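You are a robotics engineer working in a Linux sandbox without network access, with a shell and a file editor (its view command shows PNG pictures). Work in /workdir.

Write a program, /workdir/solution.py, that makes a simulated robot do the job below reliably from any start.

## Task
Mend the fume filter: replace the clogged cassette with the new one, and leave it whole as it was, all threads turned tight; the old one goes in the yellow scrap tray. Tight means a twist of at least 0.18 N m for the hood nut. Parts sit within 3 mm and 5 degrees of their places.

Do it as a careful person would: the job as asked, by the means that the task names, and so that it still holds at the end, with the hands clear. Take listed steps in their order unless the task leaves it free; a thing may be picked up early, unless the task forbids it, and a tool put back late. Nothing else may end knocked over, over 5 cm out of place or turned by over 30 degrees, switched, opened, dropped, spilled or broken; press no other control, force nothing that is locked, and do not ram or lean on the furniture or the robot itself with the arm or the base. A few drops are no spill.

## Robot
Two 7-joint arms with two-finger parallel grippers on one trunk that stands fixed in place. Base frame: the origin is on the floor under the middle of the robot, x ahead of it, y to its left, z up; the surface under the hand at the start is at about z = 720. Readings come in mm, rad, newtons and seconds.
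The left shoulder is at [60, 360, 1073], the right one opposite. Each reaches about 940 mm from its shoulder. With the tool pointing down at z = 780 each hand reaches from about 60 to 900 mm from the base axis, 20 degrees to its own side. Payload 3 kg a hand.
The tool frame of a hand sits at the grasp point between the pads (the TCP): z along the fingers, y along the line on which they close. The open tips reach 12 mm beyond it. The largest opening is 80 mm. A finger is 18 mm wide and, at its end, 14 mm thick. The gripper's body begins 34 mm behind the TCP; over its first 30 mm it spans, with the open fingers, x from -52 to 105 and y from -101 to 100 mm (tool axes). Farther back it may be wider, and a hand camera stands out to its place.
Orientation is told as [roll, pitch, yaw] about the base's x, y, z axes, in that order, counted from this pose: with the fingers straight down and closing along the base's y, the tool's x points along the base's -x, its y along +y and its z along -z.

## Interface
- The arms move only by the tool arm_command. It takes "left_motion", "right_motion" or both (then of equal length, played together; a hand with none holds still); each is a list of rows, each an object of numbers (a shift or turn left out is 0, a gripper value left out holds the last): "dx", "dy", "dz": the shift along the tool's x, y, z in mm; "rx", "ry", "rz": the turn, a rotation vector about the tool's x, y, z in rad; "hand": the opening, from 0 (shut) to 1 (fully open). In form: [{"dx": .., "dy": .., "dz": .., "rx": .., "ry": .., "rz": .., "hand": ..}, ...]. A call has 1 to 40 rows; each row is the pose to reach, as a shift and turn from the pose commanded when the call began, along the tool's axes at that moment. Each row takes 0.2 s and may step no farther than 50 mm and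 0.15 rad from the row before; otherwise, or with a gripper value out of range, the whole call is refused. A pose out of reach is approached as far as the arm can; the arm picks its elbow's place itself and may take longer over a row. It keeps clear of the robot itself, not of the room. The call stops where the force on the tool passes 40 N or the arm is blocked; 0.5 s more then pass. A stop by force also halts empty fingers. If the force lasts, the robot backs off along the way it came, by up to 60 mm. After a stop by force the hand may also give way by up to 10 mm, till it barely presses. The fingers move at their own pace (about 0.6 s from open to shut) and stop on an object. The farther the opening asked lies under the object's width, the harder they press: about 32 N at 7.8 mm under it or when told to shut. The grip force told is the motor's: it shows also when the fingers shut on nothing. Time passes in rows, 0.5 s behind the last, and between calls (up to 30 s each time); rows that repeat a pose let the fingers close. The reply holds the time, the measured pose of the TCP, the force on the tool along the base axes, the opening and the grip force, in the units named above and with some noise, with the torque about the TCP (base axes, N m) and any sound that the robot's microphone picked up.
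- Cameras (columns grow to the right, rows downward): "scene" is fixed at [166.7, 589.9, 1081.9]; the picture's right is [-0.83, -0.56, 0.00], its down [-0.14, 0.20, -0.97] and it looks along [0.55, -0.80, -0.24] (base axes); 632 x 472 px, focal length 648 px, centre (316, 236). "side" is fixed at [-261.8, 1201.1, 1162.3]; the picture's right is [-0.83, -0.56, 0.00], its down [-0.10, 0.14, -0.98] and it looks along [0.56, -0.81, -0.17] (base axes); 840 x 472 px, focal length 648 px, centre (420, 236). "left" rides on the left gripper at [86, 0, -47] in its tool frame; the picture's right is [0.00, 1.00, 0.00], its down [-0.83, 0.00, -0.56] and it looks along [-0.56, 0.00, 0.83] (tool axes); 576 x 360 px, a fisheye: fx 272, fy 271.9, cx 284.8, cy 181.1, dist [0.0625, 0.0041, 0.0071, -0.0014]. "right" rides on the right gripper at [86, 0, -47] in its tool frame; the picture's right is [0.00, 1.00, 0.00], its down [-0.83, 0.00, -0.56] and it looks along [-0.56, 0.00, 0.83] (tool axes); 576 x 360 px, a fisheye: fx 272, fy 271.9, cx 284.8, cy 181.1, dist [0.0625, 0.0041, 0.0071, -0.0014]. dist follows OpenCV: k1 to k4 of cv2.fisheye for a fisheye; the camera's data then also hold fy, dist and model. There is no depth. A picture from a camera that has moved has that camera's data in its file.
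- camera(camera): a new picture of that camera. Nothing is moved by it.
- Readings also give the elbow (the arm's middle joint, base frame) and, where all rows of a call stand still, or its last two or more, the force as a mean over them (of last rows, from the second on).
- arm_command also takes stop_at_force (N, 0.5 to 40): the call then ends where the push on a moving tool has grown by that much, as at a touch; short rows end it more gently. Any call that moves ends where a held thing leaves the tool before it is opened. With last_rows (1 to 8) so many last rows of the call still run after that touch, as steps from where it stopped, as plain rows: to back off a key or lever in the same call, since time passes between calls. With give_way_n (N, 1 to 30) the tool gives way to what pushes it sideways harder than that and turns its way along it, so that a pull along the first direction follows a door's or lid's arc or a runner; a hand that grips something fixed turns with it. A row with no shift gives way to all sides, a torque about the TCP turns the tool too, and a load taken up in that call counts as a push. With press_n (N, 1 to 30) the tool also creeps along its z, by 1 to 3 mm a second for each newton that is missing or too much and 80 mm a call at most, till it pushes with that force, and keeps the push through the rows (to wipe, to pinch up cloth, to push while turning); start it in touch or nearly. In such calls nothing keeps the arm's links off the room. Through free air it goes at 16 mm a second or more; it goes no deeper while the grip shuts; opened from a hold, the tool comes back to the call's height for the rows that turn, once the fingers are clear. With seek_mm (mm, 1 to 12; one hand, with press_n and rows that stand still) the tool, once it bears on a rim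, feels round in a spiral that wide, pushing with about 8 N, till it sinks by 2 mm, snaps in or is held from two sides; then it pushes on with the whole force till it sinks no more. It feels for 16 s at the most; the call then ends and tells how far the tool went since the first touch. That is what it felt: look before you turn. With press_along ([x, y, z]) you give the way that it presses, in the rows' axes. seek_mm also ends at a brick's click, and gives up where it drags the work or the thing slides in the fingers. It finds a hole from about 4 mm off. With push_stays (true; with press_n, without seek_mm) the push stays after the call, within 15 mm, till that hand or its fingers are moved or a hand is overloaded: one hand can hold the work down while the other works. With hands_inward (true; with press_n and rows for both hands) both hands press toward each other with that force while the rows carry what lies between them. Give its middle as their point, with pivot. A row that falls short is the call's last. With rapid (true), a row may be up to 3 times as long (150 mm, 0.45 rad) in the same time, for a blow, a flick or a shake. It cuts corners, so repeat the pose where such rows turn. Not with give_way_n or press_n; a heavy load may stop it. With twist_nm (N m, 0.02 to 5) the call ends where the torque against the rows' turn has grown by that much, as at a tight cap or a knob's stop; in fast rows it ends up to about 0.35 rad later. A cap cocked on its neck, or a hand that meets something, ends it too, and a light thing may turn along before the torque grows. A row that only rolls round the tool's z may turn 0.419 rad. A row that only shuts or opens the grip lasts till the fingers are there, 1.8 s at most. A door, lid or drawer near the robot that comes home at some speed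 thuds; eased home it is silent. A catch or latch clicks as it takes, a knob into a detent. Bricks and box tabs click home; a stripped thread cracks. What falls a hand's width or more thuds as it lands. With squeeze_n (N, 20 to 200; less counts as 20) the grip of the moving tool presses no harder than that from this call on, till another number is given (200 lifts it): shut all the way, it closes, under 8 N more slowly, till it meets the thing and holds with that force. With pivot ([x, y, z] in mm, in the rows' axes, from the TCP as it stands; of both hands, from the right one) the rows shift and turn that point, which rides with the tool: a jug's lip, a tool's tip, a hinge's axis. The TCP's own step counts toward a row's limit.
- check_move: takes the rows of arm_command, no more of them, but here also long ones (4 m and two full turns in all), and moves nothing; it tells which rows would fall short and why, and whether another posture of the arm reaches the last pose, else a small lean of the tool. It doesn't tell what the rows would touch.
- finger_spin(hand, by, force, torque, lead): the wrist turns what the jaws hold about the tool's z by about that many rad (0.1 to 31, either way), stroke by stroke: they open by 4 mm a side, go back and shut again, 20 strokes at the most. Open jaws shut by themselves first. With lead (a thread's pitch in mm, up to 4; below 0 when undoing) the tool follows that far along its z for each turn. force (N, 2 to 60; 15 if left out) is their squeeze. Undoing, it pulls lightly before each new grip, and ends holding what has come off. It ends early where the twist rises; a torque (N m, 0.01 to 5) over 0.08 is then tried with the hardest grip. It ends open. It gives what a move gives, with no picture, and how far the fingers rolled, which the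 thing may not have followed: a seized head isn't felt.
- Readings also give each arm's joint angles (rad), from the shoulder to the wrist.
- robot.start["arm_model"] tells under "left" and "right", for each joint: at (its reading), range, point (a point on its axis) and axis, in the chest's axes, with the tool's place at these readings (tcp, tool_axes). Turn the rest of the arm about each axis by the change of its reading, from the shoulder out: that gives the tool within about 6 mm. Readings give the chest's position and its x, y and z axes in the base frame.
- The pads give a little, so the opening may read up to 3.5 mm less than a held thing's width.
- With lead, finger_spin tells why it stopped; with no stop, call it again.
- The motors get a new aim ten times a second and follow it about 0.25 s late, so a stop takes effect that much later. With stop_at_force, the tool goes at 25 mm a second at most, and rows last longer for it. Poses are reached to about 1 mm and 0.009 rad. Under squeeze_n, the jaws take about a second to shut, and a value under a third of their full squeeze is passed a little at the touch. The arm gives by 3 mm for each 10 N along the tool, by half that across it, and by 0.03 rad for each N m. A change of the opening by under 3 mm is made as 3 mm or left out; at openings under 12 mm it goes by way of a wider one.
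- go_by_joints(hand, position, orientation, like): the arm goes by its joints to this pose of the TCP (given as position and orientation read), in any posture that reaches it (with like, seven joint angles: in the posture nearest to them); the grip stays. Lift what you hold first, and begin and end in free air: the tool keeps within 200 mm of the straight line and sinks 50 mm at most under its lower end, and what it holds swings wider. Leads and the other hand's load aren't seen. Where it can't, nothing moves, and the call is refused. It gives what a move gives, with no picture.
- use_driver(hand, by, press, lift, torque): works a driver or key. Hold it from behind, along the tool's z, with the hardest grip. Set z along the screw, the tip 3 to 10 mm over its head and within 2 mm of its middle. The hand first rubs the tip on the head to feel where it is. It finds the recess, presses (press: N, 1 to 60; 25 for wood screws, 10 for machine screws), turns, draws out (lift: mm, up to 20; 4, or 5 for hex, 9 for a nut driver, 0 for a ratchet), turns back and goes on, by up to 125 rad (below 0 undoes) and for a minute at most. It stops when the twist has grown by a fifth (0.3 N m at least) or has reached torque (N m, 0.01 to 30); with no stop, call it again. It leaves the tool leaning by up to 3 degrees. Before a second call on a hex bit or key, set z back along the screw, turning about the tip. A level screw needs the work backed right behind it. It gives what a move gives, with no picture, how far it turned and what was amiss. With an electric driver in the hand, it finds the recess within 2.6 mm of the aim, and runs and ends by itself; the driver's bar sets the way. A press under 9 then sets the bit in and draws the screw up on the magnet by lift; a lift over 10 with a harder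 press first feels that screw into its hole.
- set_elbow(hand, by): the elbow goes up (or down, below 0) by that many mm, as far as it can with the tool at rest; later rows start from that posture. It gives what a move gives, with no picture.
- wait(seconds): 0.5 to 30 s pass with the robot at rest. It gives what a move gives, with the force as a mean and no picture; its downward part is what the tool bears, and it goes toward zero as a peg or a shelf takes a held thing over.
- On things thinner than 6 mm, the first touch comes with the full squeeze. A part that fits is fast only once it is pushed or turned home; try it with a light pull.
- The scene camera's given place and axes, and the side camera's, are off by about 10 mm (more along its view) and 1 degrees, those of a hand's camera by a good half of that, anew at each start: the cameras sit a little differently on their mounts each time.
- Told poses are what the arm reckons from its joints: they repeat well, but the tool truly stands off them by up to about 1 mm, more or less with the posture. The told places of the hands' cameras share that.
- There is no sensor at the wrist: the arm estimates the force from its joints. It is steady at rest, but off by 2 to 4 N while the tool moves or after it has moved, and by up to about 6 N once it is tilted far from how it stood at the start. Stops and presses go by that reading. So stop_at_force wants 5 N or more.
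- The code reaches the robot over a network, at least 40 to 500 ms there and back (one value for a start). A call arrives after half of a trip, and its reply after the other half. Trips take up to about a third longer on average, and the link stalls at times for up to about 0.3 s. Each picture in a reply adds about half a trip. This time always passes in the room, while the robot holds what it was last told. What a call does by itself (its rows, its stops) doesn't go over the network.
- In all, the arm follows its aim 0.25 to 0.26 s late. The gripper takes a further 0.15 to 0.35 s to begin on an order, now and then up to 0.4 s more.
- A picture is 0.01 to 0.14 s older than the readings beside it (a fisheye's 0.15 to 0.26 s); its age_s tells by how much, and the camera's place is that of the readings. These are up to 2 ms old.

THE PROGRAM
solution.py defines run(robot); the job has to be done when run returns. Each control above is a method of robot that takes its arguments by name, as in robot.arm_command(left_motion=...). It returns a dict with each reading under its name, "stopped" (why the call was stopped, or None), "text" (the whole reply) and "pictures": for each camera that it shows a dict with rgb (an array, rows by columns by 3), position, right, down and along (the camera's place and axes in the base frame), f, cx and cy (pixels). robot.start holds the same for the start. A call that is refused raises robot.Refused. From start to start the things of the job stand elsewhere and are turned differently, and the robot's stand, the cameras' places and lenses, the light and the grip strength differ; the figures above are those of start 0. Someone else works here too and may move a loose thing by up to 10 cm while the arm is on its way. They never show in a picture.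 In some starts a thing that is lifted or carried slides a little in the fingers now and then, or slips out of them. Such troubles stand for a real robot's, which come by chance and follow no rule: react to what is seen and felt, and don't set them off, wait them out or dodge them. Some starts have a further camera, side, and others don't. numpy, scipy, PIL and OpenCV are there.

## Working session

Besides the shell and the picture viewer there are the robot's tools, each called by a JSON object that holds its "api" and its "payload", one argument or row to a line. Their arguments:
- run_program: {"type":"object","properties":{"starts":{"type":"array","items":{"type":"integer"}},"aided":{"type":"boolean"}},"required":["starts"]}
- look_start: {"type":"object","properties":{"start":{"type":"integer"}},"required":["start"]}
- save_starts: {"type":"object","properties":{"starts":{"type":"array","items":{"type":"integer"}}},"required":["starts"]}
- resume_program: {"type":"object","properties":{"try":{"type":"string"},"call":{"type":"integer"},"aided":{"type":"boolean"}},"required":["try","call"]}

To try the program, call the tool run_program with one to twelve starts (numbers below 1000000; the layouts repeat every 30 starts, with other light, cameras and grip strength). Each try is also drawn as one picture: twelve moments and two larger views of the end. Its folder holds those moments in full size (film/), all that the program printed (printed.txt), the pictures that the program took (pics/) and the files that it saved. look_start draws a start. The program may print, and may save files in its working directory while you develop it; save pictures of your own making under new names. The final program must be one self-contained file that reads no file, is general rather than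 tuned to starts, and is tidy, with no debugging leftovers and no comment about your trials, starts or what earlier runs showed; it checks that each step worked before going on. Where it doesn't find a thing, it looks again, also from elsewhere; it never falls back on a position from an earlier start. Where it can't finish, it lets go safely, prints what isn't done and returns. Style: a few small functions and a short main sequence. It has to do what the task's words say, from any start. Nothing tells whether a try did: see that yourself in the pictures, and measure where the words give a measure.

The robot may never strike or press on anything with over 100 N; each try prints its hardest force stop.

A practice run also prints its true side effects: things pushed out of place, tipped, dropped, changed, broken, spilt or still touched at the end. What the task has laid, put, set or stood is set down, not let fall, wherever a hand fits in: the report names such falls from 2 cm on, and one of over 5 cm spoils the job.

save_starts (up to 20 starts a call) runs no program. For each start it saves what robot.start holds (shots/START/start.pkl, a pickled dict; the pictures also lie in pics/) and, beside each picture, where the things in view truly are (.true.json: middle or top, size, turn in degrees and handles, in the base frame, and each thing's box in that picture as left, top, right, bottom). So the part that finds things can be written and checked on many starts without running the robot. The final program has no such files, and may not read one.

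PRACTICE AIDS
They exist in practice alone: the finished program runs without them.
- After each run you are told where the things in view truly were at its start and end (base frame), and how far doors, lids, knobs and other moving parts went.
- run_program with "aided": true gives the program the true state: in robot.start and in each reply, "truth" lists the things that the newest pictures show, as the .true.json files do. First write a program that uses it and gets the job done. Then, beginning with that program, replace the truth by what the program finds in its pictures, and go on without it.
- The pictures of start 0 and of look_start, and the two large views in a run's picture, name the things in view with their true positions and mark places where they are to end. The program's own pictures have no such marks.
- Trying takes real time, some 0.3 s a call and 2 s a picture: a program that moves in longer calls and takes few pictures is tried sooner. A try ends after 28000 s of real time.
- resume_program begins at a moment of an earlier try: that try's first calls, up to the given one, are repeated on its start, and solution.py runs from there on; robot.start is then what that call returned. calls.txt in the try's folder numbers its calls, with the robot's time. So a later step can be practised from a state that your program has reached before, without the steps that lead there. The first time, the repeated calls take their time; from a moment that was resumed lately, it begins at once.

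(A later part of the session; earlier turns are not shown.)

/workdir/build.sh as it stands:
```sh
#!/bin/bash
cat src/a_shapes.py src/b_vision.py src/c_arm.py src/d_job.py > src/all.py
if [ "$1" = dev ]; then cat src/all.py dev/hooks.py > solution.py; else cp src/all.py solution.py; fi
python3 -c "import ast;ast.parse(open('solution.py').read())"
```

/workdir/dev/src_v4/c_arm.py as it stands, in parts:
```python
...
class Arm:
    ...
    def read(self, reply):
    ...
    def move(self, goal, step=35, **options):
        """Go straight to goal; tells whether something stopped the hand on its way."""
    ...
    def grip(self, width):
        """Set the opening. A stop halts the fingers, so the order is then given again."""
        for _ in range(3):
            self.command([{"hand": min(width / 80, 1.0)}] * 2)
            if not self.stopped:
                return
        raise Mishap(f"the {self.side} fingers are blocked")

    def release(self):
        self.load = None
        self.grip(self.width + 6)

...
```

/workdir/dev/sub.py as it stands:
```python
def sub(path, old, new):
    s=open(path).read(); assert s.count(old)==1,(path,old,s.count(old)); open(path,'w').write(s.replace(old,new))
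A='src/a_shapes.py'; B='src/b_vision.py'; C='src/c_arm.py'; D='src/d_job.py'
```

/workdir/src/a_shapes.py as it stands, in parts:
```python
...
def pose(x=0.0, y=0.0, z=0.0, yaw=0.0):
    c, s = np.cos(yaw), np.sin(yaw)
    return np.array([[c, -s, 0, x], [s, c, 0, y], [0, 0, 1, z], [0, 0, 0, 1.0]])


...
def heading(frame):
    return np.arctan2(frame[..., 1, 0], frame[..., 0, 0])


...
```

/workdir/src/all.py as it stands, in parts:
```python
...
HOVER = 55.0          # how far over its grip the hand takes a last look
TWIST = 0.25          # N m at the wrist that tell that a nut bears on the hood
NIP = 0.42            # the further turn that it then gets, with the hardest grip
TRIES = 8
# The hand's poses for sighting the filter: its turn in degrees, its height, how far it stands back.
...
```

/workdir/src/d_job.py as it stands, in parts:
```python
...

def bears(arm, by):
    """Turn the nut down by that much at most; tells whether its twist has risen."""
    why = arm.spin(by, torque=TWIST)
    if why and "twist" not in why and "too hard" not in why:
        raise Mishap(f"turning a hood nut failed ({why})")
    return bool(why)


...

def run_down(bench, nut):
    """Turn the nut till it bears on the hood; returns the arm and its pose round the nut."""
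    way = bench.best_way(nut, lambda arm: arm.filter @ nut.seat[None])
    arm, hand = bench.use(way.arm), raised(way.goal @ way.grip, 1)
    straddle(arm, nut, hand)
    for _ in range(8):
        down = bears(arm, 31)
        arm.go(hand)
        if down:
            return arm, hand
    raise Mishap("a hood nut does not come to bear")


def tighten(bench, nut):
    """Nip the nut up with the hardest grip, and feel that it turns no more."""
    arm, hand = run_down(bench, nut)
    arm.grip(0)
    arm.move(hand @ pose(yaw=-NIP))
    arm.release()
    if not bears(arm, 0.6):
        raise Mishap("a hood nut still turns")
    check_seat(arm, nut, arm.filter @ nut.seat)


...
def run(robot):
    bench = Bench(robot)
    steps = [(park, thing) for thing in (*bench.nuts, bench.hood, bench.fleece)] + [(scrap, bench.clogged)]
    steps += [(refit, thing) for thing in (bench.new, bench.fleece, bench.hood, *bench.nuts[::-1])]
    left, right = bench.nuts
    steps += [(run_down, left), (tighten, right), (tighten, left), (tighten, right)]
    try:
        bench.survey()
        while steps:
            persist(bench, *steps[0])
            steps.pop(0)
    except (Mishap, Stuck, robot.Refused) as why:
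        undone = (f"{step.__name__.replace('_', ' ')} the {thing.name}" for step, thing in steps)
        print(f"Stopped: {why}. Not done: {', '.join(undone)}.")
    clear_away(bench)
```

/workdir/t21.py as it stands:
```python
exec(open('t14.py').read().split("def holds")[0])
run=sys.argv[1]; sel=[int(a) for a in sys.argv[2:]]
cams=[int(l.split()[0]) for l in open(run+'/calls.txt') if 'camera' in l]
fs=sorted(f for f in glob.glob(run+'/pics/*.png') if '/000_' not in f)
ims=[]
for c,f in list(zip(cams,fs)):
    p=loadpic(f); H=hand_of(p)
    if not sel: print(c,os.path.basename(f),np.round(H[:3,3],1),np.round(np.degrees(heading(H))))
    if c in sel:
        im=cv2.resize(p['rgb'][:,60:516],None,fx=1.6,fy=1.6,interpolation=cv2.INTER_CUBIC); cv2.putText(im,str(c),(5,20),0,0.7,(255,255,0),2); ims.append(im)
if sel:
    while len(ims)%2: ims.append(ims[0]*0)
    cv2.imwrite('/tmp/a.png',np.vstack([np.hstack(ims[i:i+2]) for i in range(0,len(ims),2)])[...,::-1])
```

{"api": "resume_program", "payload": {
  "try": "030_start201",
  "call": 287,
  "aided": true
}}

```text
start 201: the program ran to its end; ended at 1102 s after 1 calls; force stops 0; side effects: none; picture: runs/031_start201/film.png
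truly, at the start (base frame, mm): carbon cassette middle [825.0, 170.0, 780.0], turned -90.0 degrees; new cassette middle [811.0, 479.0, 730.0], turned -87.0 degrees; fleece cassette middle [825.0, 170.0, 820.0], turned -90.0 degrees; inlet hood middle [825.0, 170.0, 847.0], turned -90.0 degrees; hood nut middle [825.0, 236.0, 845.0], turned -90.0 degrees; hood nut middle [825.0, 104.0, 845.0], turned -90.0 degrees; clogged cassette middle [825.0, 170.0, 800.0], turned -90.0 degrees; yellow scrap tray top [723.0, -84.0, 724.0], turned -102.0 degrees; yellow scrap tray middle [723.0, -84.0, 732.0], turned -102.0 degrees; vacuum former sheet frame middle [755.0, -530.0, 1023.0], slid to 190.0 (shut 0.0, open 190.0); whale rib middle [725.0, 594.0, 770.0], turned -90.0 degrees; whale rib middle [724.0, 558.0, 750.0], turned -90.0 degrees
truly, at the end (base frame, mm): carbon cassette middle [825.0, 170.0, 780.0], turned -90.0 degrees; new cassette middle [825.0, 170.0, 800.0], turned 90.0 degrees; fleece cassette middle [825.0, 171.0, 820.0], turned -90.0 degrees; inlet hood middle [826.0, 171.0, 847.0], turned -90.0 degrees; hood nut middle [825.0, 236.0, 845.0], turned -127.0 degrees; hood nut middle [825.0, 104.0, 851.0], turned 153.0 degrees; clogged cassette middle [725.0, -72.0, 734.0], turned -102.0 degrees; yellow scrap tray top [723.0, -84.0, 724.0], turned -102.0 degrees; leaflet middle [1011.0, 450.0, 853.0], turned 90.0 degrees; leaflet middle [1009.0, 5.0, 853.0], turned -90.0 degrees; dot lamp middle [1149.0, 180.0, 748.0], turned 90.0 degrees; whale rib middle [724.0, 558.0, 750.0], turned -90.0 degrees; yellow scrap tray middle [723.0, -84.0, 732.0], turned -102.0 degrees; digit tube middle [1149.0, 80.0, 759.0], turned 100.0 degrees; whale rib middle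 [725.0, 594.0, 770.0], turned -90.0 degrees; tube holder middle [1175.0, 105.0, 727.0], turned 90.0 degrees
truly, parts that move: vacuum former sheet frame slides from 0 (shut) to 190 (open) mm: 190 at the start, 190 to 190 on the way, 190 at the end
start 1029.3 [823.6, 237.5, 854.4] [-0.002, -0.002, -0.522] F [-0.3, -3.0, 1.0] M [0.24, -0.05, 0.05] w 39.1 [0.141, 0.993, 0.03, 1.087, -0.024, 1.061, -0.353]
spin 1101.9 [825.1, 236.1, 851.7] [-0.002, -0.003, -1.182] F [-0.3, -3.3, 0.0] M [0.3, -0.06, -0.01] w 39.1 [0.075, 1.012, 0.141, 1.068, -0.133, 1.068, -0.967]
time_s: 1101.9
left_position: [825.1, 236.1, 851.7]
left_orientation: [-0.002, -0.003, -1.182]
left_wrist_force: [-0.3, -3.3, 0.0]
left_mean force: [-0.19, -3.24, 0.17]
left_moment: [0.3, -0.06, -0.01]
left_grip_width: 39.1
left_grasp_force: 0.0
left_joint angles: [0.075, 1.012, 0.141, 1.068, -0.133, 1.068, -0.967]
left_elbow: [369.2, 325.1, 1171.1]
right_position: [379.8, -349.4, 1099.2]
right_orientation: [0.0, 0.002, 0.0]
right_wrist_force: [-0.9, -1.4, -0.7]
right_mean force: [-0.88, -1.43, -0.77]
right_moment: [-0.14, 0.23, -0.14]
right_grip_width: 80.0
right_grasp_force: 0.1
right_joint angles: [0.145, -0.759, -0.096, 2.674, -0.07, 1.227, 0.098]
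right_elbow: [-95.1, -390.9, 1359.0]
chest position: [0.1, 0.1, 1073.0]
chest axes: [[1.0, 0.0, 0.0], [0.0, 1.0, 0.0], [0.0, 0.0, 1.0]]
fingers rolled: 17.104
strokes: 8
stopped: the twist at the wrist rose to the torque asked for
[([825.0, 236.0, 845.0], -127.0), ([825.0, 104.0, 851.0], 153.0)]
```

```bash
cd /workdir && cat src/a_shapes.py src/b_vision.py src/c_arm.py > solution.py && cat > dev/exp_bear.py <<'EOF'

def run(robot):
    s = robot.start
    side = "left" if s["left_position"][2] < s["right_position"][2] else "right"
    arm = Arm(robot, side)
    def st(r):
        return [(t["centre"][2], t["yaw"]) for t in r.get("truth", []) if t.get("name") == "hood nut"]
    nut = min([t for t in s["truth"] if t["name"] == "hood nut"], key=lambda t: np.linalg.norm(np.array(t["centre"]) - arm.pose[:3, 3]))
    hand = pose(*nut["centre"][:2], 854, heading(arm.pose))
    rng = np.random.default_rng(1)
    def spin(tag, by, **k):
        r = arm.read(robot.finger_spin(hand=side, by=by, force=30, **k))
        print(tag, "t %.0f" % r["time_s"], "rolled", r.get("fingers rolled"), r.get("strokes"), (r["stopped"] or "")[:50], r[side + "_position"], st(r), flush=True)
    for i in range(24):
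        torque = 0.08 if i % 2 == 0 else 0.25
        spin("down %.2f" % torque, 31, torque=torque)
        arm.move(hand); arm.grip(0); arm.move(arm.pose @ pose(yaw=1.0)); arm.release(); arm.move(hand)
        spin("   back", -float(rng.uniform(2, 4.5)))
        arm.release(); arm.move(hand)
EOF
cat dev/exp_bear.py >> solution.py
```

```text
(no output)
```

{"api": "resume_program", "payload": {
  "try": "030_start201",
  "call": 287,
  "aided": true
}}

```text
start 201: the program ran to its end; ended at 2470 s after 216 calls; force stops 0; side effects: none; picture: runs/032_start201/film.png
truly, at the start (base frame, mm): carbon cassette middle [825.0, 170.0, 780.0], turned -90.0 degrees; new cassette middle [811.0, 479.0, 730.0], turned -87.0 degrees; fleece cassette middle [825.0, 170.0, 820.0], turned -90.0 degrees; inlet hood middle [825.0, 170.0, 847.0], turned -90.0 degrees; hood nut middle [825.0, 236.0, 845.0], turned -90.0 degrees; hood nut middle [825.0, 104.0, 845.0], turned -90.0 degrees; clogged cassette middle [825.0, 170.0, 800.0], turned -90.0 degrees; yellow scrap tray top [723.0, -84.0, 724.0], turned -102.0 degrees; yellow scrap tray middle [723.0, -84.0, 732.0], turned -102.0 degrees; vacuum former sheet frame middle [755.0, -530.0, 1023.0], slid to 190.0 (shut 0.0, open 190.0); whale rib middle [725.0, 594.0, 770.0], turned -90.0 degrees; whale rib middle [724.0, 558.0, 750.0], turned -90.0 degrees
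truly, at the end (base frame, mm): carbon cassette middle [825.0, 170.0, 780.0], turned -90.0 degrees; new cassette middle [825.0, 170.0, 800.0], turned 90.0 degrees; fleece cassette middle [825.0, 171.0, 820.0], turned -90.0 degrees; inlet hood middle [826.0, 171.0, 847.0], turned -90.0 degrees; hood nut middle [825.0, 236.0, 846.0], turned -170.0 degrees; hood nut middle [825.0, 104.0, 851.0], turned 153.0 degrees; clogged cassette middle [725.0, -72.0, 734.0], turned -102.0 degrees; yellow scrap tray top [723.0, -84.0, 724.0], turned -102.0 degrees; leaflet middle [1011.0, 450.0, 853.0], turned 90.0 degrees; leaflet middle [1009.0, 5.0, 853.0], turned -90.0 degrees; dot lamp middle [1149.0, 180.0, 748.0], turned 90.0 degrees; whale rib middle [724.0, 558.0, 750.0], turned -90.0 degrees; yellow scrap tray middle [723.0, -84.0, 732.0], turned -102.0 degrees; digit tube middle [1149.0, 80.0, 759.0], turned 100.0 degrees; whale rib middle [725.0, 594.0, 770.0], turned -90.0 degrees; tube holder middle [1175.0, 105.0, 727.0], turned 90.0 degrees
truly, parts that move: vacuum former sheet frame slides from 0 (shut) to 190 (open) mm: 190 at the start, 190 to 190 on the way, 190 at the end
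, (851.0, 153.0)]
down 0.25 t 1875 rolled 4.084 4 the twist at the wrist rose to the torque asked fo [825.3, 236.0, 853.5] [(845.0, -132.0), (851.0, 153.0)]
   back t 1902 rolled -3.979 3  [825.0, 236.0, 854.2] [(846.0, 152.0), (851.0, 153.0)]
down 0.08 t 1935 rolled 4.363 4 the twist at the wrist rose to the torque asked fo [825.8, 235.8, 853.3] [(845.0, -100.0), (851.0, 153.0)]
   back t 1961 rolled -2.758 3  [824.9, 236.2, 855.0] [(846.0, 116.0), (851.0, 153.0)]
down 0.25 t 1991 rolled 4.084 4 the twist at the wrist rose to the torque asked fo [825.6, 236.2, 853.6] [(845.0, -125.0), (851.0, 153.0)]
   back t 2018 rolled -3.142 3  [824.7, 236.3, 854.1] [(846.0, 112.0), (851.0, 153.0)]
down 0.08 t 2050 rolled 3.648 4 the twist at the wrist rose to the torque asked fo [825.3, 236.0, 854.1] [(845.0, -103.0), (851.0, 153.0)]
   back t 2075 rolled -2.339 3  [825.3, 236.2, 854.4] [(846.0, 88.0), (851.0, 153.0)]
down 0.25 t 2104 rolled 3.63 4 the twist at the wrist rose to the torque asked fo [825.1, 236.4, 853.2] [(845.0, -128.0), (851.0, 153.0)]
   back t 2130 rolled -3.002 3  [825.1, 236.2, 854.2] [(846.0, 103.0), (851.0, 153.0)]
down 0.08 t 2162 rolled 3.351 4 the twist at the wrist rose to the torque asked fo [825.5, 236.1, 853.2] [(845.0, -100.0), (851.0, 153.0)]
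   back t 2188 rolled -2.513 3  [825.4, 235.9, 853.9] [(846.0, 101.0), (851.0, 153.0)]
down 0.25 t 2218 rolled 3.648 4 the twist at the wrist rose to the torque asked fo [824.9, 236.3, 853.5] [(845.0, -128.0), (851.0, 153.0)]
   back t 2243 rolled -2.653 3  [824.9, 236.0, 854.1] [(846.0, 81.0), (851.0, 153.0)]
down 0.08 t 2265 rolled 2.374 3 the twist at the wrist rose to the torque asked fo [825.2, 235.9, 853.3] [(845.0, -94.0), (851.0, 153.0)]
   back t 2295 rolled -3.875 3  [825.4, 236.3, 855.3] [(846.0, -174.0), (851.0, 153.0)]
down 0.25 t 2326 rolled 4.992 4 the twist at the wrist rose to the torque asked fo [825.3, 236.7, 852.4] [(845.0, -132.0), (851.0, 153.0)]
   back t 2354 rolled -2.705 3  [825.5, 236.0, 854.9] [(846.0, 79.0), (851.0, 153.0)]
down 0.08 t 2376 rolled 2.618 3 the twist at the wrist rose to the torque asked fo [824.9, 236.0, 853.8] [(845.0, -95.0), (851.0, 153.0)]
   back t 2408 rolled -3.211 3  [825.2, 236.0, 854.7] [(846.0, 147.0), (851.0, 153.0)]
down 0.25 t 2437 rolled 4.538 4 the twist at the wrist rose to the torque asked fo [825.2, 235.9, 852.7] [(845.0, -125.0), (851.0, 153.0)]
   back t 2466 rolled -4.451 3  [824.0, 235.6, 855.6] [(846.0, -170.0), (851.0, 153.0)]
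```

```bash
cd /workdir && grep down runs/032_start201/printed.txt | cut -c1-170
```

```text
down 0.08 t 1108 rolled 16.214 8 the twist at the wrist rose to the torque asked fo [825.3, 235.9, 852.1] [(845.0, -106.0), (851.0, 153.0)]
down 0.25 t 1165 rolled 4.102 4 the twist at the wrist rose to the torque asked fo [825.3, 236.2, 853.6] [(845.0, -127.0), (851.0, 153.0)]
down 0.08 t 1227 rolled 4.119 4 the twist at the wrist rose to the torque asked fo [825.1, 235.8, 852.5] [(845.0, -103.0), (851.0, 153.0)]
down 0.25 t 1283 rolled 3.63 4 the twist at the wrist rose to the torque asked fo [825.9, 236.0, 853.2] [(845.0, -134.0), (851.0, 153.0)]
down 0.08 t 1354 rolled 4.119 6 the twist at the wrist rose to the torque asked fo [825.1, 235.7, 853.2] [(845.0, -95.0), (851.0, 153.0)]
down 0.25 t 1411 rolled 4.102 4 the twist at the wrist rose to the torque asked fo [825.0, 236.4, 852.7] [(845.0, -128.0), (851.0, 153.0)]
down 0.08 t 1479 rolled 3.351 6 the twist at the wrist rose to the torque asked fo [825.2, 236.2, 853.0] [(845.0, -96.0), (851.0, 153.0)]
down 0.25 t 1539 rolled 5.637 4 the twist at the wrist rose to the torque asked fo [825.0, 235.8, 853.4] [(845.0, -122.0), (851.0, 153.0)]
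down 0.08 t 1600 rolled 3.211 4 the twist at the wrist rose to the torque asked fo [825.3, 235.9, 853.1] [(845.0, -94.0), (851.0, 153.0)]
down 0.25 t 1658 rolled 4.538 4 the twist at the wrist rose to the torque asked fo [825.3, 236.2, 853.5] [(845.0, -136.0), (851.0, 153.0)]
down 0.08 t 1700 rolled 2.182 3 the twist at the wrist rose to the torque asked fo [825.1, 235.8, 852.9] [(845.0, -102.0), (851.0, 153.0)]
down 0.25 t 1760 rolled 4.992 4 the twist at the wrist rose to the torque asked fo [825.3, 236.5, 853.2] [(845.0, -125.0), (851.0, 153.0)]
down 0.08 t 1818 rolled 3.229 4 the twist at the wrist rose to the torque asked fo [825.1, 236.0, 853.6] [(845.0, -94.0), (851.0, 153.0)]
down 0.25 t 1875 rolled 4.084 4 the twist at the wrist rose to the torque asked fo [825.3, 236.0, 853.5] [(845.0, -132.0), (851.0, 153.0)]
down 0.08 t 1935 rolled 4.363 4 the twist at the wrist rose to the torque asked fo [825.8, 235.8, 853.3] [(845.0, -100.0), (851.0, 153.0)]
down 0.25 t 1991 rolled 4.084 4 the twist at the wrist rose to the torque asked fo [825.6, 236.2, 853.6] [(845.0, -125.0), (851.0, 153.0)]
down 0.08 t 2050 rolled 3.648 4 the twist at the wrist rose to the torque asked fo [825.3, 236.0, 854.1] [(845.0, -103.0), (851.0, 153.0)]
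down 0.25 t 2104 rolled 3.63 4 the twist at the wrist rose to the torque asked fo [825.1, 236.4, 853.2] [(845.0, -128.0), (851.0, 153.0)]
down 0.08 t 2162 rolled 3.351 4 the twist at the wrist rose to the torque asked fo [825.5, 236.1, 853.2] [(845.0, -100.0), (851.0, 153.0)]
down 0.25 t 2218 rolled 3.648 4 the twist at the wrist rose to the torque asked fo [824.9, 236.3, 853.5] [(845.0, -128.0), (851.0, 153.0)]
down 0.08 t 2265 rolled 2.374 3 the twist at the wrist rose to the torque asked fo [825.2, 235.9, 853.3] [(845.0, -94.0), (851.0, 153.0)]
down 0.25 t 2326 rolled 4.992 4 the twist at the wrist rose to the torque asked fo [825.3, 236.7, 852.4] [(845.0, -132.0), (851.0, 153.0)]
down 0.08 t 2376 rolled 2.618 3 the twist at the wrist rose to the torque asked fo [824.9, 236.0, 853.8] [(845.0, -95.0), (851.0, 153.0)]
down 0.25 t 2437 rolled 4.538 4 the twist at the wrist rose to the torque asked fo [825.2, 235.9, 852.7] [(845.0, -125.0), (851.0, 153.0)]
```

```bash
cd /workdir && sed -n 294,306p runs/030_start201/calls.txt | tr '\n' ';'; cat > solution.py <<'EOF'
def run(robot):
    s = robot.start
    side = "left" if s["left_position"][2] < s["right_position"][2] else "right"
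    def show(tag, r):
        print(tag, side, r.get("time_s"), r[side + "_position"], r[side + "_orientation"], "F", r[side + "_wrist_force"], "M", r[side + "_moment"], "w", r[side + "_grip_width"], r[side + "_joint angles"])
        print([(t["centre"], t["yaw"], t["tilt"]) for t in r.get("truth", []) if t["name"] in ("hood nut", "inlet hood")])
    show("start", s)
    r = robot.finger_spin(hand=side, by=31, force=30, torque=0.25)
    show("spin", r)
    print(r["text"][-330:])
    robot.camera(camera=side)
EOF
```

```text
294 1112.6 s arm_command;295 1118.9 s finger_spin;296 1120.8 s arm_command;297 1121.8 s arm_command;298 1122.9 s wait;299 1123.0 s camera;300 1126.7 s arm_command;301 1128.0 s arm_command;302 1129.3 s arm_command;303 1131.2 s arm_command;304 1199.0 s finger_spin;305 1203.2 s arm_command;306 1279.4 s finger_spin;
```

{"api": "resume_program", "payload": {
  "try": "030_start201",
  "call": 294,
  "aided": true
}}

```text
start 201: the program ran to its end; ended at 1119 s after 2 calls; force stops 1, the hardest at 48 N; side effects: ff nut1 is still touched; picture: runs/033_start201/film.png
truly, at the start (base frame, mm): carbon cassette middle [825.0, 170.0, 780.0], turned -90.0 degrees; new cassette middle [811.0, 479.0, 730.0], turned -87.0 degrees; fleece cassette middle [825.0, 170.0, 820.0], turned -90.0 degrees; inlet hood middle [825.0, 170.0, 847.0], turned -90.0 degrees; hood nut middle [825.0, 236.0, 845.0], turned -90.0 degrees; hood nut middle [825.0, 104.0, 845.0], turned -90.0 degrees; clogged cassette middle [825.0, 170.0, 800.0], turned -90.0 degrees; yellow scrap tray top [723.0, -84.0, 724.0], turned -102.0 degrees; yellow scrap tray middle [723.0, -84.0, 732.0], turned -102.0 degrees; vacuum former sheet frame middle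 [755.0, -530.0, 1023.0], slid to 190.0 (shut 0.0, open 190.0); whale rib middle [725.0, 594.0, 770.0], turned -90.0 degrees; whale rib middle [724.0, 558.0, 750.0], turned -90.0 degrees
truly, at the end (base frame, mm): carbon cassette middle [825.0, 170.0, 780.0], turned -90.0 degrees; new cassette middle [825.0, 170.0, 800.0], turned 90.0 degrees; fleece cassette middle [825.0, 171.0, 820.0], turned -90.0 degrees; inlet hood middle [826.0, 171.0, 847.0], turned -90.0 degrees; hood nut middle [825.0, 236.0, 845.0], turned -127.0 degrees; hood nut middle [825.0, 104.0, 851.0], turned 72.0 degrees; clogged cassette middle [725.0, -72.0, 734.0], turned -102.0 degrees; yellow scrap tray top [723.0, -84.0, 724.0], turned -102.0 degrees; leaflet middle [1009.0, 5.0, 853.0], turned -90.0 degrees; yellow scrap tray middle [723.0, -84.0, 732.0], turned -102.0 degrees; digit tube middle [1149.0, 80.0, 759.0], turned 100.0 degrees; digit tube middle [1149.0, 30.0, 759.0], turned 125.0 degrees; tube holder middle [1175.0, 105.0, 727.0], turned 90.0 degrees; digit tube middle [1201.0, 30.0, 759.0], turned 90.0 degrees; leaflet middle [1011.0, 450.0, 853.0], turned 90.0 degrees; vacuum former sheet frame middle [755.0, -530.0, 1023.0], slid to 190.0 (shut 0.0, open 190.0)
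truly, parts that move: vacuum former sheet frame slides from 0 (shut) to 190 (open) mm: 190 at the start, 190 to 190 on the way, 190 at the end
start left 1112.6 [824.9, 104.8, 853.0] [0.003, -0.016, -0.52] F [0.0, -2.9, 2.3] M [0.24, 0.03, 0.08] w 49.3 [0.304, 1.216, 0.049, 0.686, -0.049, 1.225, -0.185]
[([826.0, 171.0, 847.0], -90.0, 0), ([825.0, 236.0, 845.0], -127.0, 0), ([825.0, 104.0, 851.0], 153.0, 0)]
spin left 1118.9 [825.4, 104.4, 852.9] [0.014, -0.004, -1.885] F [20.5, -11.2, 0.1] M [0.45, 0.45, -0.16] w 25.4 [0.239, 1.232, 0.213, 0.667, -0.209, 1.241, -1.508]
[([826.0, 171.0, 847.0], -90.0, 0), ([825.0, 236.0, 845.0], -127.0, 0), ([825.0, 104.0, 851.0], 72.0, 0)]
 -390.9, 1359.0]
chest position: [0.6, -0.2, 1073.0]
chest axes: [[1.0, 0.0, -0.0006], [0.0, 1.0, 0.0], [0.0006, 0.0, 1.0]]
stops so far: 1, the hardest at 48 N
stopped: the force on the tool passed its limit at 48 N (the readings are from after the stop); the commanded pose is now the measured one
fingers rolled: 1.1
strokes: 2
```

{"api": "resume_program", "payload": {
  "try": "030_start210",
  "call": 293,
  "aided": true
}}

```text
start 210: the program ran to its end; ended at 1059 s after 2 calls; force stops 1, the hardest at 51 N; side effects: ff hood is still touched; picture: runs/034_start210/film.png
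truly, at the start (base frame, mm): carbon cassette middle [725.0, -30.0, 780.0], turned -90.0 degrees; new cassette middle [634.0, 123.0, 730.0], turned -175.0 degrees; fleece cassette middle [725.0, -30.0, 820.0], turned -90.0 degrees; inlet hood middle [725.0, -30.0, 847.0], turned -90.0 degrees; hood nut middle [725.0, 36.0, 845.0], turned -90.0 degrees; hood nut middle [725.0, -96.0, 845.0], turned -90.0 degrees; clogged cassette middle [725.0, -30.0, 800.0], turned -90.0 degrees; yellow scrap tray top [700.0, -266.0, 724.0], turned -88.0 degrees; whale rib middle [625.0, 394.0, 770.0], turned -90.0 degrees; whale rib middle [624.0, 358.0, 750.0], turned -90.0 degrees; whale rib middle [625.0, 430.0, 757.0], turned -90.0 degrees; yellow scrap tray middle [700.0, -266.0, 732.0], turned -88.0 degrees; rib comb middle [625.0, 430.0, 729.0], turned -90.0 degrees; whale rib middle [625.0, 466.0, 743.0], turned -90.0 degrees; whale rib middle [625.0, 502.0, 766.0], turned -90.0 degrees; leaflet middle [911.0, 250.0, 853.0], turned 90.0 degrees
truly, at the end (base frame, mm): carbon cassette middle [725.0, -30.0, 780.0], turned -90.0 degrees; new cassette middle [725.0, -30.0, 800.0], turned 90.0 degrees; fleece cassette middle [725.0, -31.0, 820.0], turned -90.0 degrees; inlet hood middle [725.0, -29.0, 847.0], turned -90.0 degrees; hood nut middle [725.0, 36.0, 845.0], turned -91.0 degrees; hood nut middle [725.0, -96.0, 851.0], turned 155.0 degrees; clogged cassette middle [698.0, -265.0, 734.0], turned -89.0 degrees; yellow scrap tray top [699.0, -266.0, 724.0], turned -88.0 degrees; leaflet middle [907.0, -186.0, 853.0], turned -90.0 degrees; leaflet middle [911.0, 250.0, 853.0], turned 90.0 degrees; yellow scrap tray middle [699.0, -266.0, 732.0], turned -88.0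 degrees; whale rib middle [624.0, 358.0, 750.0], turned -90.0 degrees; digit tube middle [1049.0, -70.0, 759.0], turned 105.0 degrees; whale rib middle [625.0, 394.0, 770.0], turned -90.0 degrees; digit tube middle [1049.0, -120.0, 759.0], turned 100.0 degrees; tube holder middle [1075.0, -95.0, 727.0], turned 90.0 degrees
start left 998.7 [724.2, 36.0, 852.8] [0.005, 0.002, -0.518] F [0.6, 0.4, 2.4] M [-0.01, -0.06, 0.14] w 39.0 [0.394, 0.855, 0.082, 1.346, -0.082, 0.946, -0.021]
[([725.0, -29.0, 847.0], -90.0, 0), ([725.0, 36.0, 848.0], 120.0, 0), ([725.0, -96.0, 851.0], 155.0, 0)]
spin left 1058.5 [714.9, 36.8, 851.0] [-0.009, 0.014, 2.983] F [-5.9, 5.6, 4.9] M [-0.24, -0.14, -0.27] w 58.8 [0.072, 0.904, 0.527, 1.395, -0.515, 0.97, -2.58]
[([725.0, -29.0, 847.0], -90.0, 0), ([725.0, 36.0, 845.0], -91.0, 0), ([725.0, -96.0, 851.0], 155.0, 0)]
360.0]
chest position: [-0.0, 0.2, 1073.0]
chest axes: [[1.0, 0.0, 0.0001], [0.0, 1.0, -0.0001], [-0.0001, 0.0001, 1.0]]
stops so far: 1, the hardest at 51 N
stopped: the force on the tool passed its limit at 51 N (the readings are from after the stop); the commanded pose is now the measured one
fingers rolled: 16.232
strokes: 6
```

```bash
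cd /workdir && sed -i 's/torque=0.25/torque=0.08/' solution.py
```

```text
(no output)
```

{"api": "resume_program", "payload": {
  "try": "030_start210",
  "call": 293,
  "aided": true
}}

```text
start 210: the program ran to its end; ended at 1073 s after 2 calls; force stops 0; side effects: none; picture: runs/035_start210/film.png
truly, at the start (base frame, mm): carbon cassette middle [725.0, -30.0, 780.0], turned -90.0 degrees; new cassette middle [634.0, 123.0, 730.0], turned -175.0 degrees; fleece cassette middle [725.0, -30.0, 820.0], turned -90.0 degrees; inlet hood middle [725.0, -30.0, 847.0], turned -90.0 degrees; hood nut middle [725.0, 36.0, 845.0], turned -90.0 degrees; hood nut middle [725.0, -96.0, 845.0], turned -90.0 degrees; clogged cassette middle [725.0, -30.0, 800.0], turned -90.0 degrees; yellow scrap tray top [700.0, -266.0, 724.0], turned -88.0 degrees; whale rib middle [625.0, 394.0, 770.0], turned -90.0 degrees; whale rib middle [624.0, 358.0, 750.0], turned -90.0 degrees; whale rib middle [625.0, 430.0, 757.0], turned -90.0 degrees; yellow scrap tray middle [700.0, -266.0, 732.0], turned -88.0 degrees; rib comb middle [625.0, 430.0, 729.0], turned -90.0 degrees; whale rib middle [625.0, 466.0, 743.0], turned -90.0 degrees; whale rib middle [625.0, 502.0, 766.0], turned -90.0 degrees; leaflet middle [911.0, 250.0, 853.0], turned 90.0 degrees
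truly, at the end (base frame, mm): carbon cassette middle [725.0, -30.0, 780.0], turned -90.0 degrees; new cassette middle [725.0, -30.0, 800.0], turned 90.0 degrees; fleece cassette middle [725.0, -31.0, 820.0], turned -90.0 degrees; inlet hood middle [726.0, -30.0, 847.0], turned -90.0 degrees; hood nut middle [725.0, 36.0, 845.0], turned -92.0 degrees; hood nut middle [725.0, -96.0, 851.0], turned 155.0 degrees; clogged cassette middle [698.0, -265.0, 734.0], turned -89.0 degrees; yellow scrap tray top [699.0, -266.0, 724.0], turned -88.0 degrees; leaflet middle [907.0, -186.0, 853.0], turned -90.0 degrees; leaflet middle [911.0, 250.0, 853.0], turned 90.0 degrees; yellow scrap tray middle [699.0, -266.0, 732.0], turned -88.0 degrees; whale rib middle [624.0, 358.0, 750.0], turned -90.0 degrees; digit tube middle [1049.0, -70.0, 759.0], turned 105.0 degrees; digit tube middle [1049.0, -120.0, 759.0], turned 100.0 degrees; whale rib middle [625.0, 394.0, 770.0], turned -90.0 degrees; tube holder middle [1075.0, -95.0, 727.0], turned 90.0 degrees
start left 998.7 [724.2, 36.0, 852.8] [0.005, 0.002, -0.518] F [0.6, 0.4, 2.4] M [-0.01, -0.06, 0.14] w 39.0 [0.394, 0.855, 0.082, 1.346, -0.082, 0.946, -0.021]
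[([725.0, -29.0, 847.0], -90.0, 0), ([725.0, 36.0, 848.0], 120.0, 0), ([725.0, -96.0, 851.0], 155.0, 0)]
spin left 1073.3 [724.8, 36.2, 851.1] [-0.002, -0.005, 3.098] F [-0.4, 1.9, 1.3] M [-0.14, -0.23, 0.02] w 39.0 [0.093, 0.939, 0.511, 1.318, -0.483, 1.014, -2.499]
[([726.0, -30.0, 847.0], -90.0, 0), ([725.0, 36.0, 845.0], -92.0, 0), ([725.0, -96.0, 851.0], 155.0, 0)]
0.8
right_grasp_force: 0.2
right_joint angles: [0.079, -0.754, -0.038, 2.667, -0.026, 1.232, 0.063]
right_elbow: [-95.0, -375.0, 1360.0]
chest position: [0.1, 0.1, 1073.0]
chest axes: [[1.0, 0.0, 0.0], [0.0, 1.0, 0.0], [0.0, 0.0, 1.0]]
fingers rolled: 15.656
strokes: 7
stopped: the twist at the wrist rose to the torque asked for
```

{"api": "resume_program", "payload": {
  "try": "030_start201",
  "call": 294,
  "aided": true
}}

```text
start 201: the program ran to its end; ended at 1119 s after 2 calls; force stops 1, the hardest at 48 N; side effects: ff nut1 is still touched; picture: runs/036_start201/film.png
truly, at the start (base frame, mm): carbon cassette middle [825.0, 170.0, 780.0], turned -90.0 degrees; new cassette middle [811.0, 479.0, 730.0], turned -87.0 degrees; fleece cassette middle [825.0, 170.0, 820.0], turned -90.0 degrees; inlet hood middle [825.0, 170.0, 847.0], turned -90.0 degrees; hood nut middle [825.0, 236.0, 845.0], turned -90.0 degrees; hood nut middle [825.0, 104.0, 845.0], turned -90.0 degrees; clogged cassette middle [825.0, 170.0, 800.0], turned -90.0 degrees; yellow scrap tray top [723.0, -84.0, 724.0], turned -102.0 degrees; yellow scrap tray middle [723.0, -84.0, 732.0], turned -102.0 degrees; vacuum former sheet frame middle [755.0, -530.0, 1023.0], slid to 190.0 (shut 0.0, open 190.0); whale rib middle [725.0, 594.0, 770.0], turned -90.0 degrees; whale rib middle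 [724.0, 558.0, 750.0], turned -90.0 degrees
truly, at the end (base frame, mm): carbon cassette middle [825.0, 170.0, 780.0], turned -90.0 degrees; new cassette middle [825.0, 170.0, 800.0], turned 90.0 degrees; fleece cassette middle [825.0, 171.0, 820.0], turned -90.0 degrees; inlet hood middle [826.0, 171.0, 847.0], turned -90.0 degrees; hood nut middle [825.0, 236.0, 845.0], turned -127.0 degrees; hood nut middle [825.0, 104.0, 851.0], turned 71.0 degrees; clogged cassette middle [725.0, -72.0, 734.0], turned -102.0 degrees; yellow scrap tray top [723.0, -84.0, 724.0], turned -102.0 degrees; leaflet middle [1009.0, 5.0, 853.0], turned -90.0 degrees; yellow scrap tray middle [723.0, -84.0, 732.0], turned -102.0 degrees; digit tube middle [1149.0, 80.0, 759.0], turned 100.0 degrees; digit tube middle [1149.0, 30.0, 759.0], turned 125.0 degrees; tube holder middle [1175.0, 105.0, 727.0], turned 90.0 degrees; digit tube middle [1201.0, 30.0, 759.0], turned 90.0 degrees; leaflet middle [1011.0, 450.0, 853.0], turned 90.0 degrees; vacuum former sheet frame middle [755.0, -530.0, 1023.0], slid to 190.0 (shut 0.0, open 190.0)
truly, parts that move: vacuum former sheet frame slides from 0 (shut) to 190 (open) mm: 190 at the start, 190 to 190 on the way, 190 at the end
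start left 1112.6 [824.9, 104.8, 853.0] [0.003, -0.016, -0.52] F [0.0, -2.9, 2.3] M [0.24, 0.03, 0.08] w 49.3 [0.304, 1.216, 0.049, 0.686, -0.049, 1.225, -0.185]
[([826.0, 171.0, 847.0], -90.0, 0), ([825.0, 236.0, 845.0], -127.0, 0), ([825.0, 104.0, 851.0], 153.0, 0)]
spin left 1118.9 [825.4, 104.4, 852.9] [0.014, -0.004, -1.899] F [15.7, -8.6, 1.5] M [0.41, 0.51, 0.0] w 25.4 [0.239, 1.234, 0.215, 0.665, -0.209, 1.241, -1.522]
[([826.0, 171.0, 847.0], -90.0, 0), ([825.0, 236.0, 845.0], -127.0, 0), ([825.0, 104.0, 851.0], 71.0, 0)]
, 1359.0]
chest position: [0.6, -0.3, 1073.0]
chest axes: [[1.0, 0.0, -0.0006], [0.0, 1.0, 0.0001], [0.0006, -0.0001, 1.0]]
stops so far: 1, the hardest at 48 N
stopped: the force on the tool passed its limit at 48 N (the readings are from after the stop); the commanded pose is now the measured one
fingers rolled: 1.1
strokes: 2
```

```bash
cd /workdir && python3 - <<'EOF'
exec(open('dev/sub.py').read())
sub(A,'''TWIST = 0.25          # N m at the wrist that tell that a nut bears on the hood
NIP = 0.42            # the further turn that it then gets, with the hardest grip
''','''SNUG = 0.08           # N m at the wrist that tell that a nut has met the hood
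TIGHT = 0.25          # N m that it is then turned to
NIP = 0.42            # the further turn that it then gets, with the hardest grip
''')
sub(D,'''def bears(arm, by):
    """Turn the nut down by that much at most; tells whether its twist has risen."""
    why = arm.spin(by, torque=TWIST)
''','''def bears(arm, by, twist):
    """Turn the nut down by that much at most; tells whether it has reached the twist."""
    why = arm.spin(by, torque=twist)
''')
sub(D,'''def run_down(bench, nut):
    """Turn the nut till it bears on the hood; returns the arm and its pose round the nut."""''','''def run_down(bench, nut, twist=SNUG):
    """Turn the nut till it bears on the hood; returns the arm and its pose round the nut."""''')
sub(D,"down = bears(arm, 31)","down = bears(arm, 31, twist)")
sub(D,"arm, hand = run_down(bench, nut)","arm, hand = run_down(bench, nut, TIGHT)")
sub(D,"if not bears(arm, 0.6):","if not bears(arm, 0.6, TIGHT):")
sub(D,'''    left, right = bench.nuts
    steps += [(run_down, left), (tighten, right), (tighten, left), (tighten, right)]
''','''    steps += [(run_down, nut) for nut in bench.nuts] + [(tighten, nut) for nut in bench.nuts * 2]
''')
EOF
./build.sh; python3 t21.py runs/030_start204 | sed -n 15,50p | cut -c1-70
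```

```text
44 056_left.png [ 660.8   16.6 1040.3] -0.0
48 061_left.png [775.8  88.6 908.1] -60.0
66 085_left.png [762.5 312.4 774.8] -91.0
72 091_left.png [762.4 312.5 791.9] -90.0
78 098_right.png [777.2 -44.4 907.3] 60.0
96 119_right.png [ 781.  -178.4  775.8] -0.0
102 125_right.png [ 781.3 -178.   791.8] 0.0
108 132_left.png [776.6  22.5 908.3] -90.0
117 142_left.png [621.2  22.2 782.7] -90.0
123 148_left.png [621.   22.6 797.4] -90.0
129 154_left.png [776.   26.  883.9] -90.0
138 164_left.png [712.9  94.8 900.4] -90.0
143 169_left.png [674.2  54.5 807.3] -6.0
149 176_left.png [675.   53.7 899.6] -3.0
151 178_left.png [675.1  53.7 899.6] -3.0
153 180_left.png [675.   53.7 899.6] -3.0
155 182_left.png [675.1  53.7 899.6] -3.0
157 184_left.png [675.1  53.7 899.6] -3.0
159 186_left.png [675.   53.7 899.6] -3.0
161 188_left.png [675.1  53.7 899.6] -3.0
165 192_left.png [679.7  50.7 807.1] -4.0
171 199_left.png [679.1  51.8 899.9] -5.0
175 203_left.png [680.3  48.4 807.3] -2.0
181 209_left.png [685.5  38.8 805.5] -2.0
186 215_right.png [ 666.3 -195.2  920. ] 0.0
191 220_right.png [777.4   3.1 864.2] 90.0
200 229_right.png [ 655.  -222.4  784.3] 63.0
206 236_right.png [ 654.8 -222.   798.9] 63.0
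208 238_right.png [ 654.8 -222.   798.9] 63.0
215 245_left.png [719.3 215.3 794.5] -105.0
224 255_left.png [775.8  26.5 883.1] -90.0
231 262_left.png [775.9  26.4 871. ] -90.0
237 268_left.png [685.5  38.7 807.5] -2.0
243 275_left.png [685.7 147.8 805. ] -2.0
249 281_left.png [684.5 160.6 793.8] -92.0
258 290_left.png [776.4  33.5 883.3] -90.0
```

```bash
cd /workdir && python3 t21.py runs/030_start204 138 143 149 165 181 243
```

```text
(no output)
```

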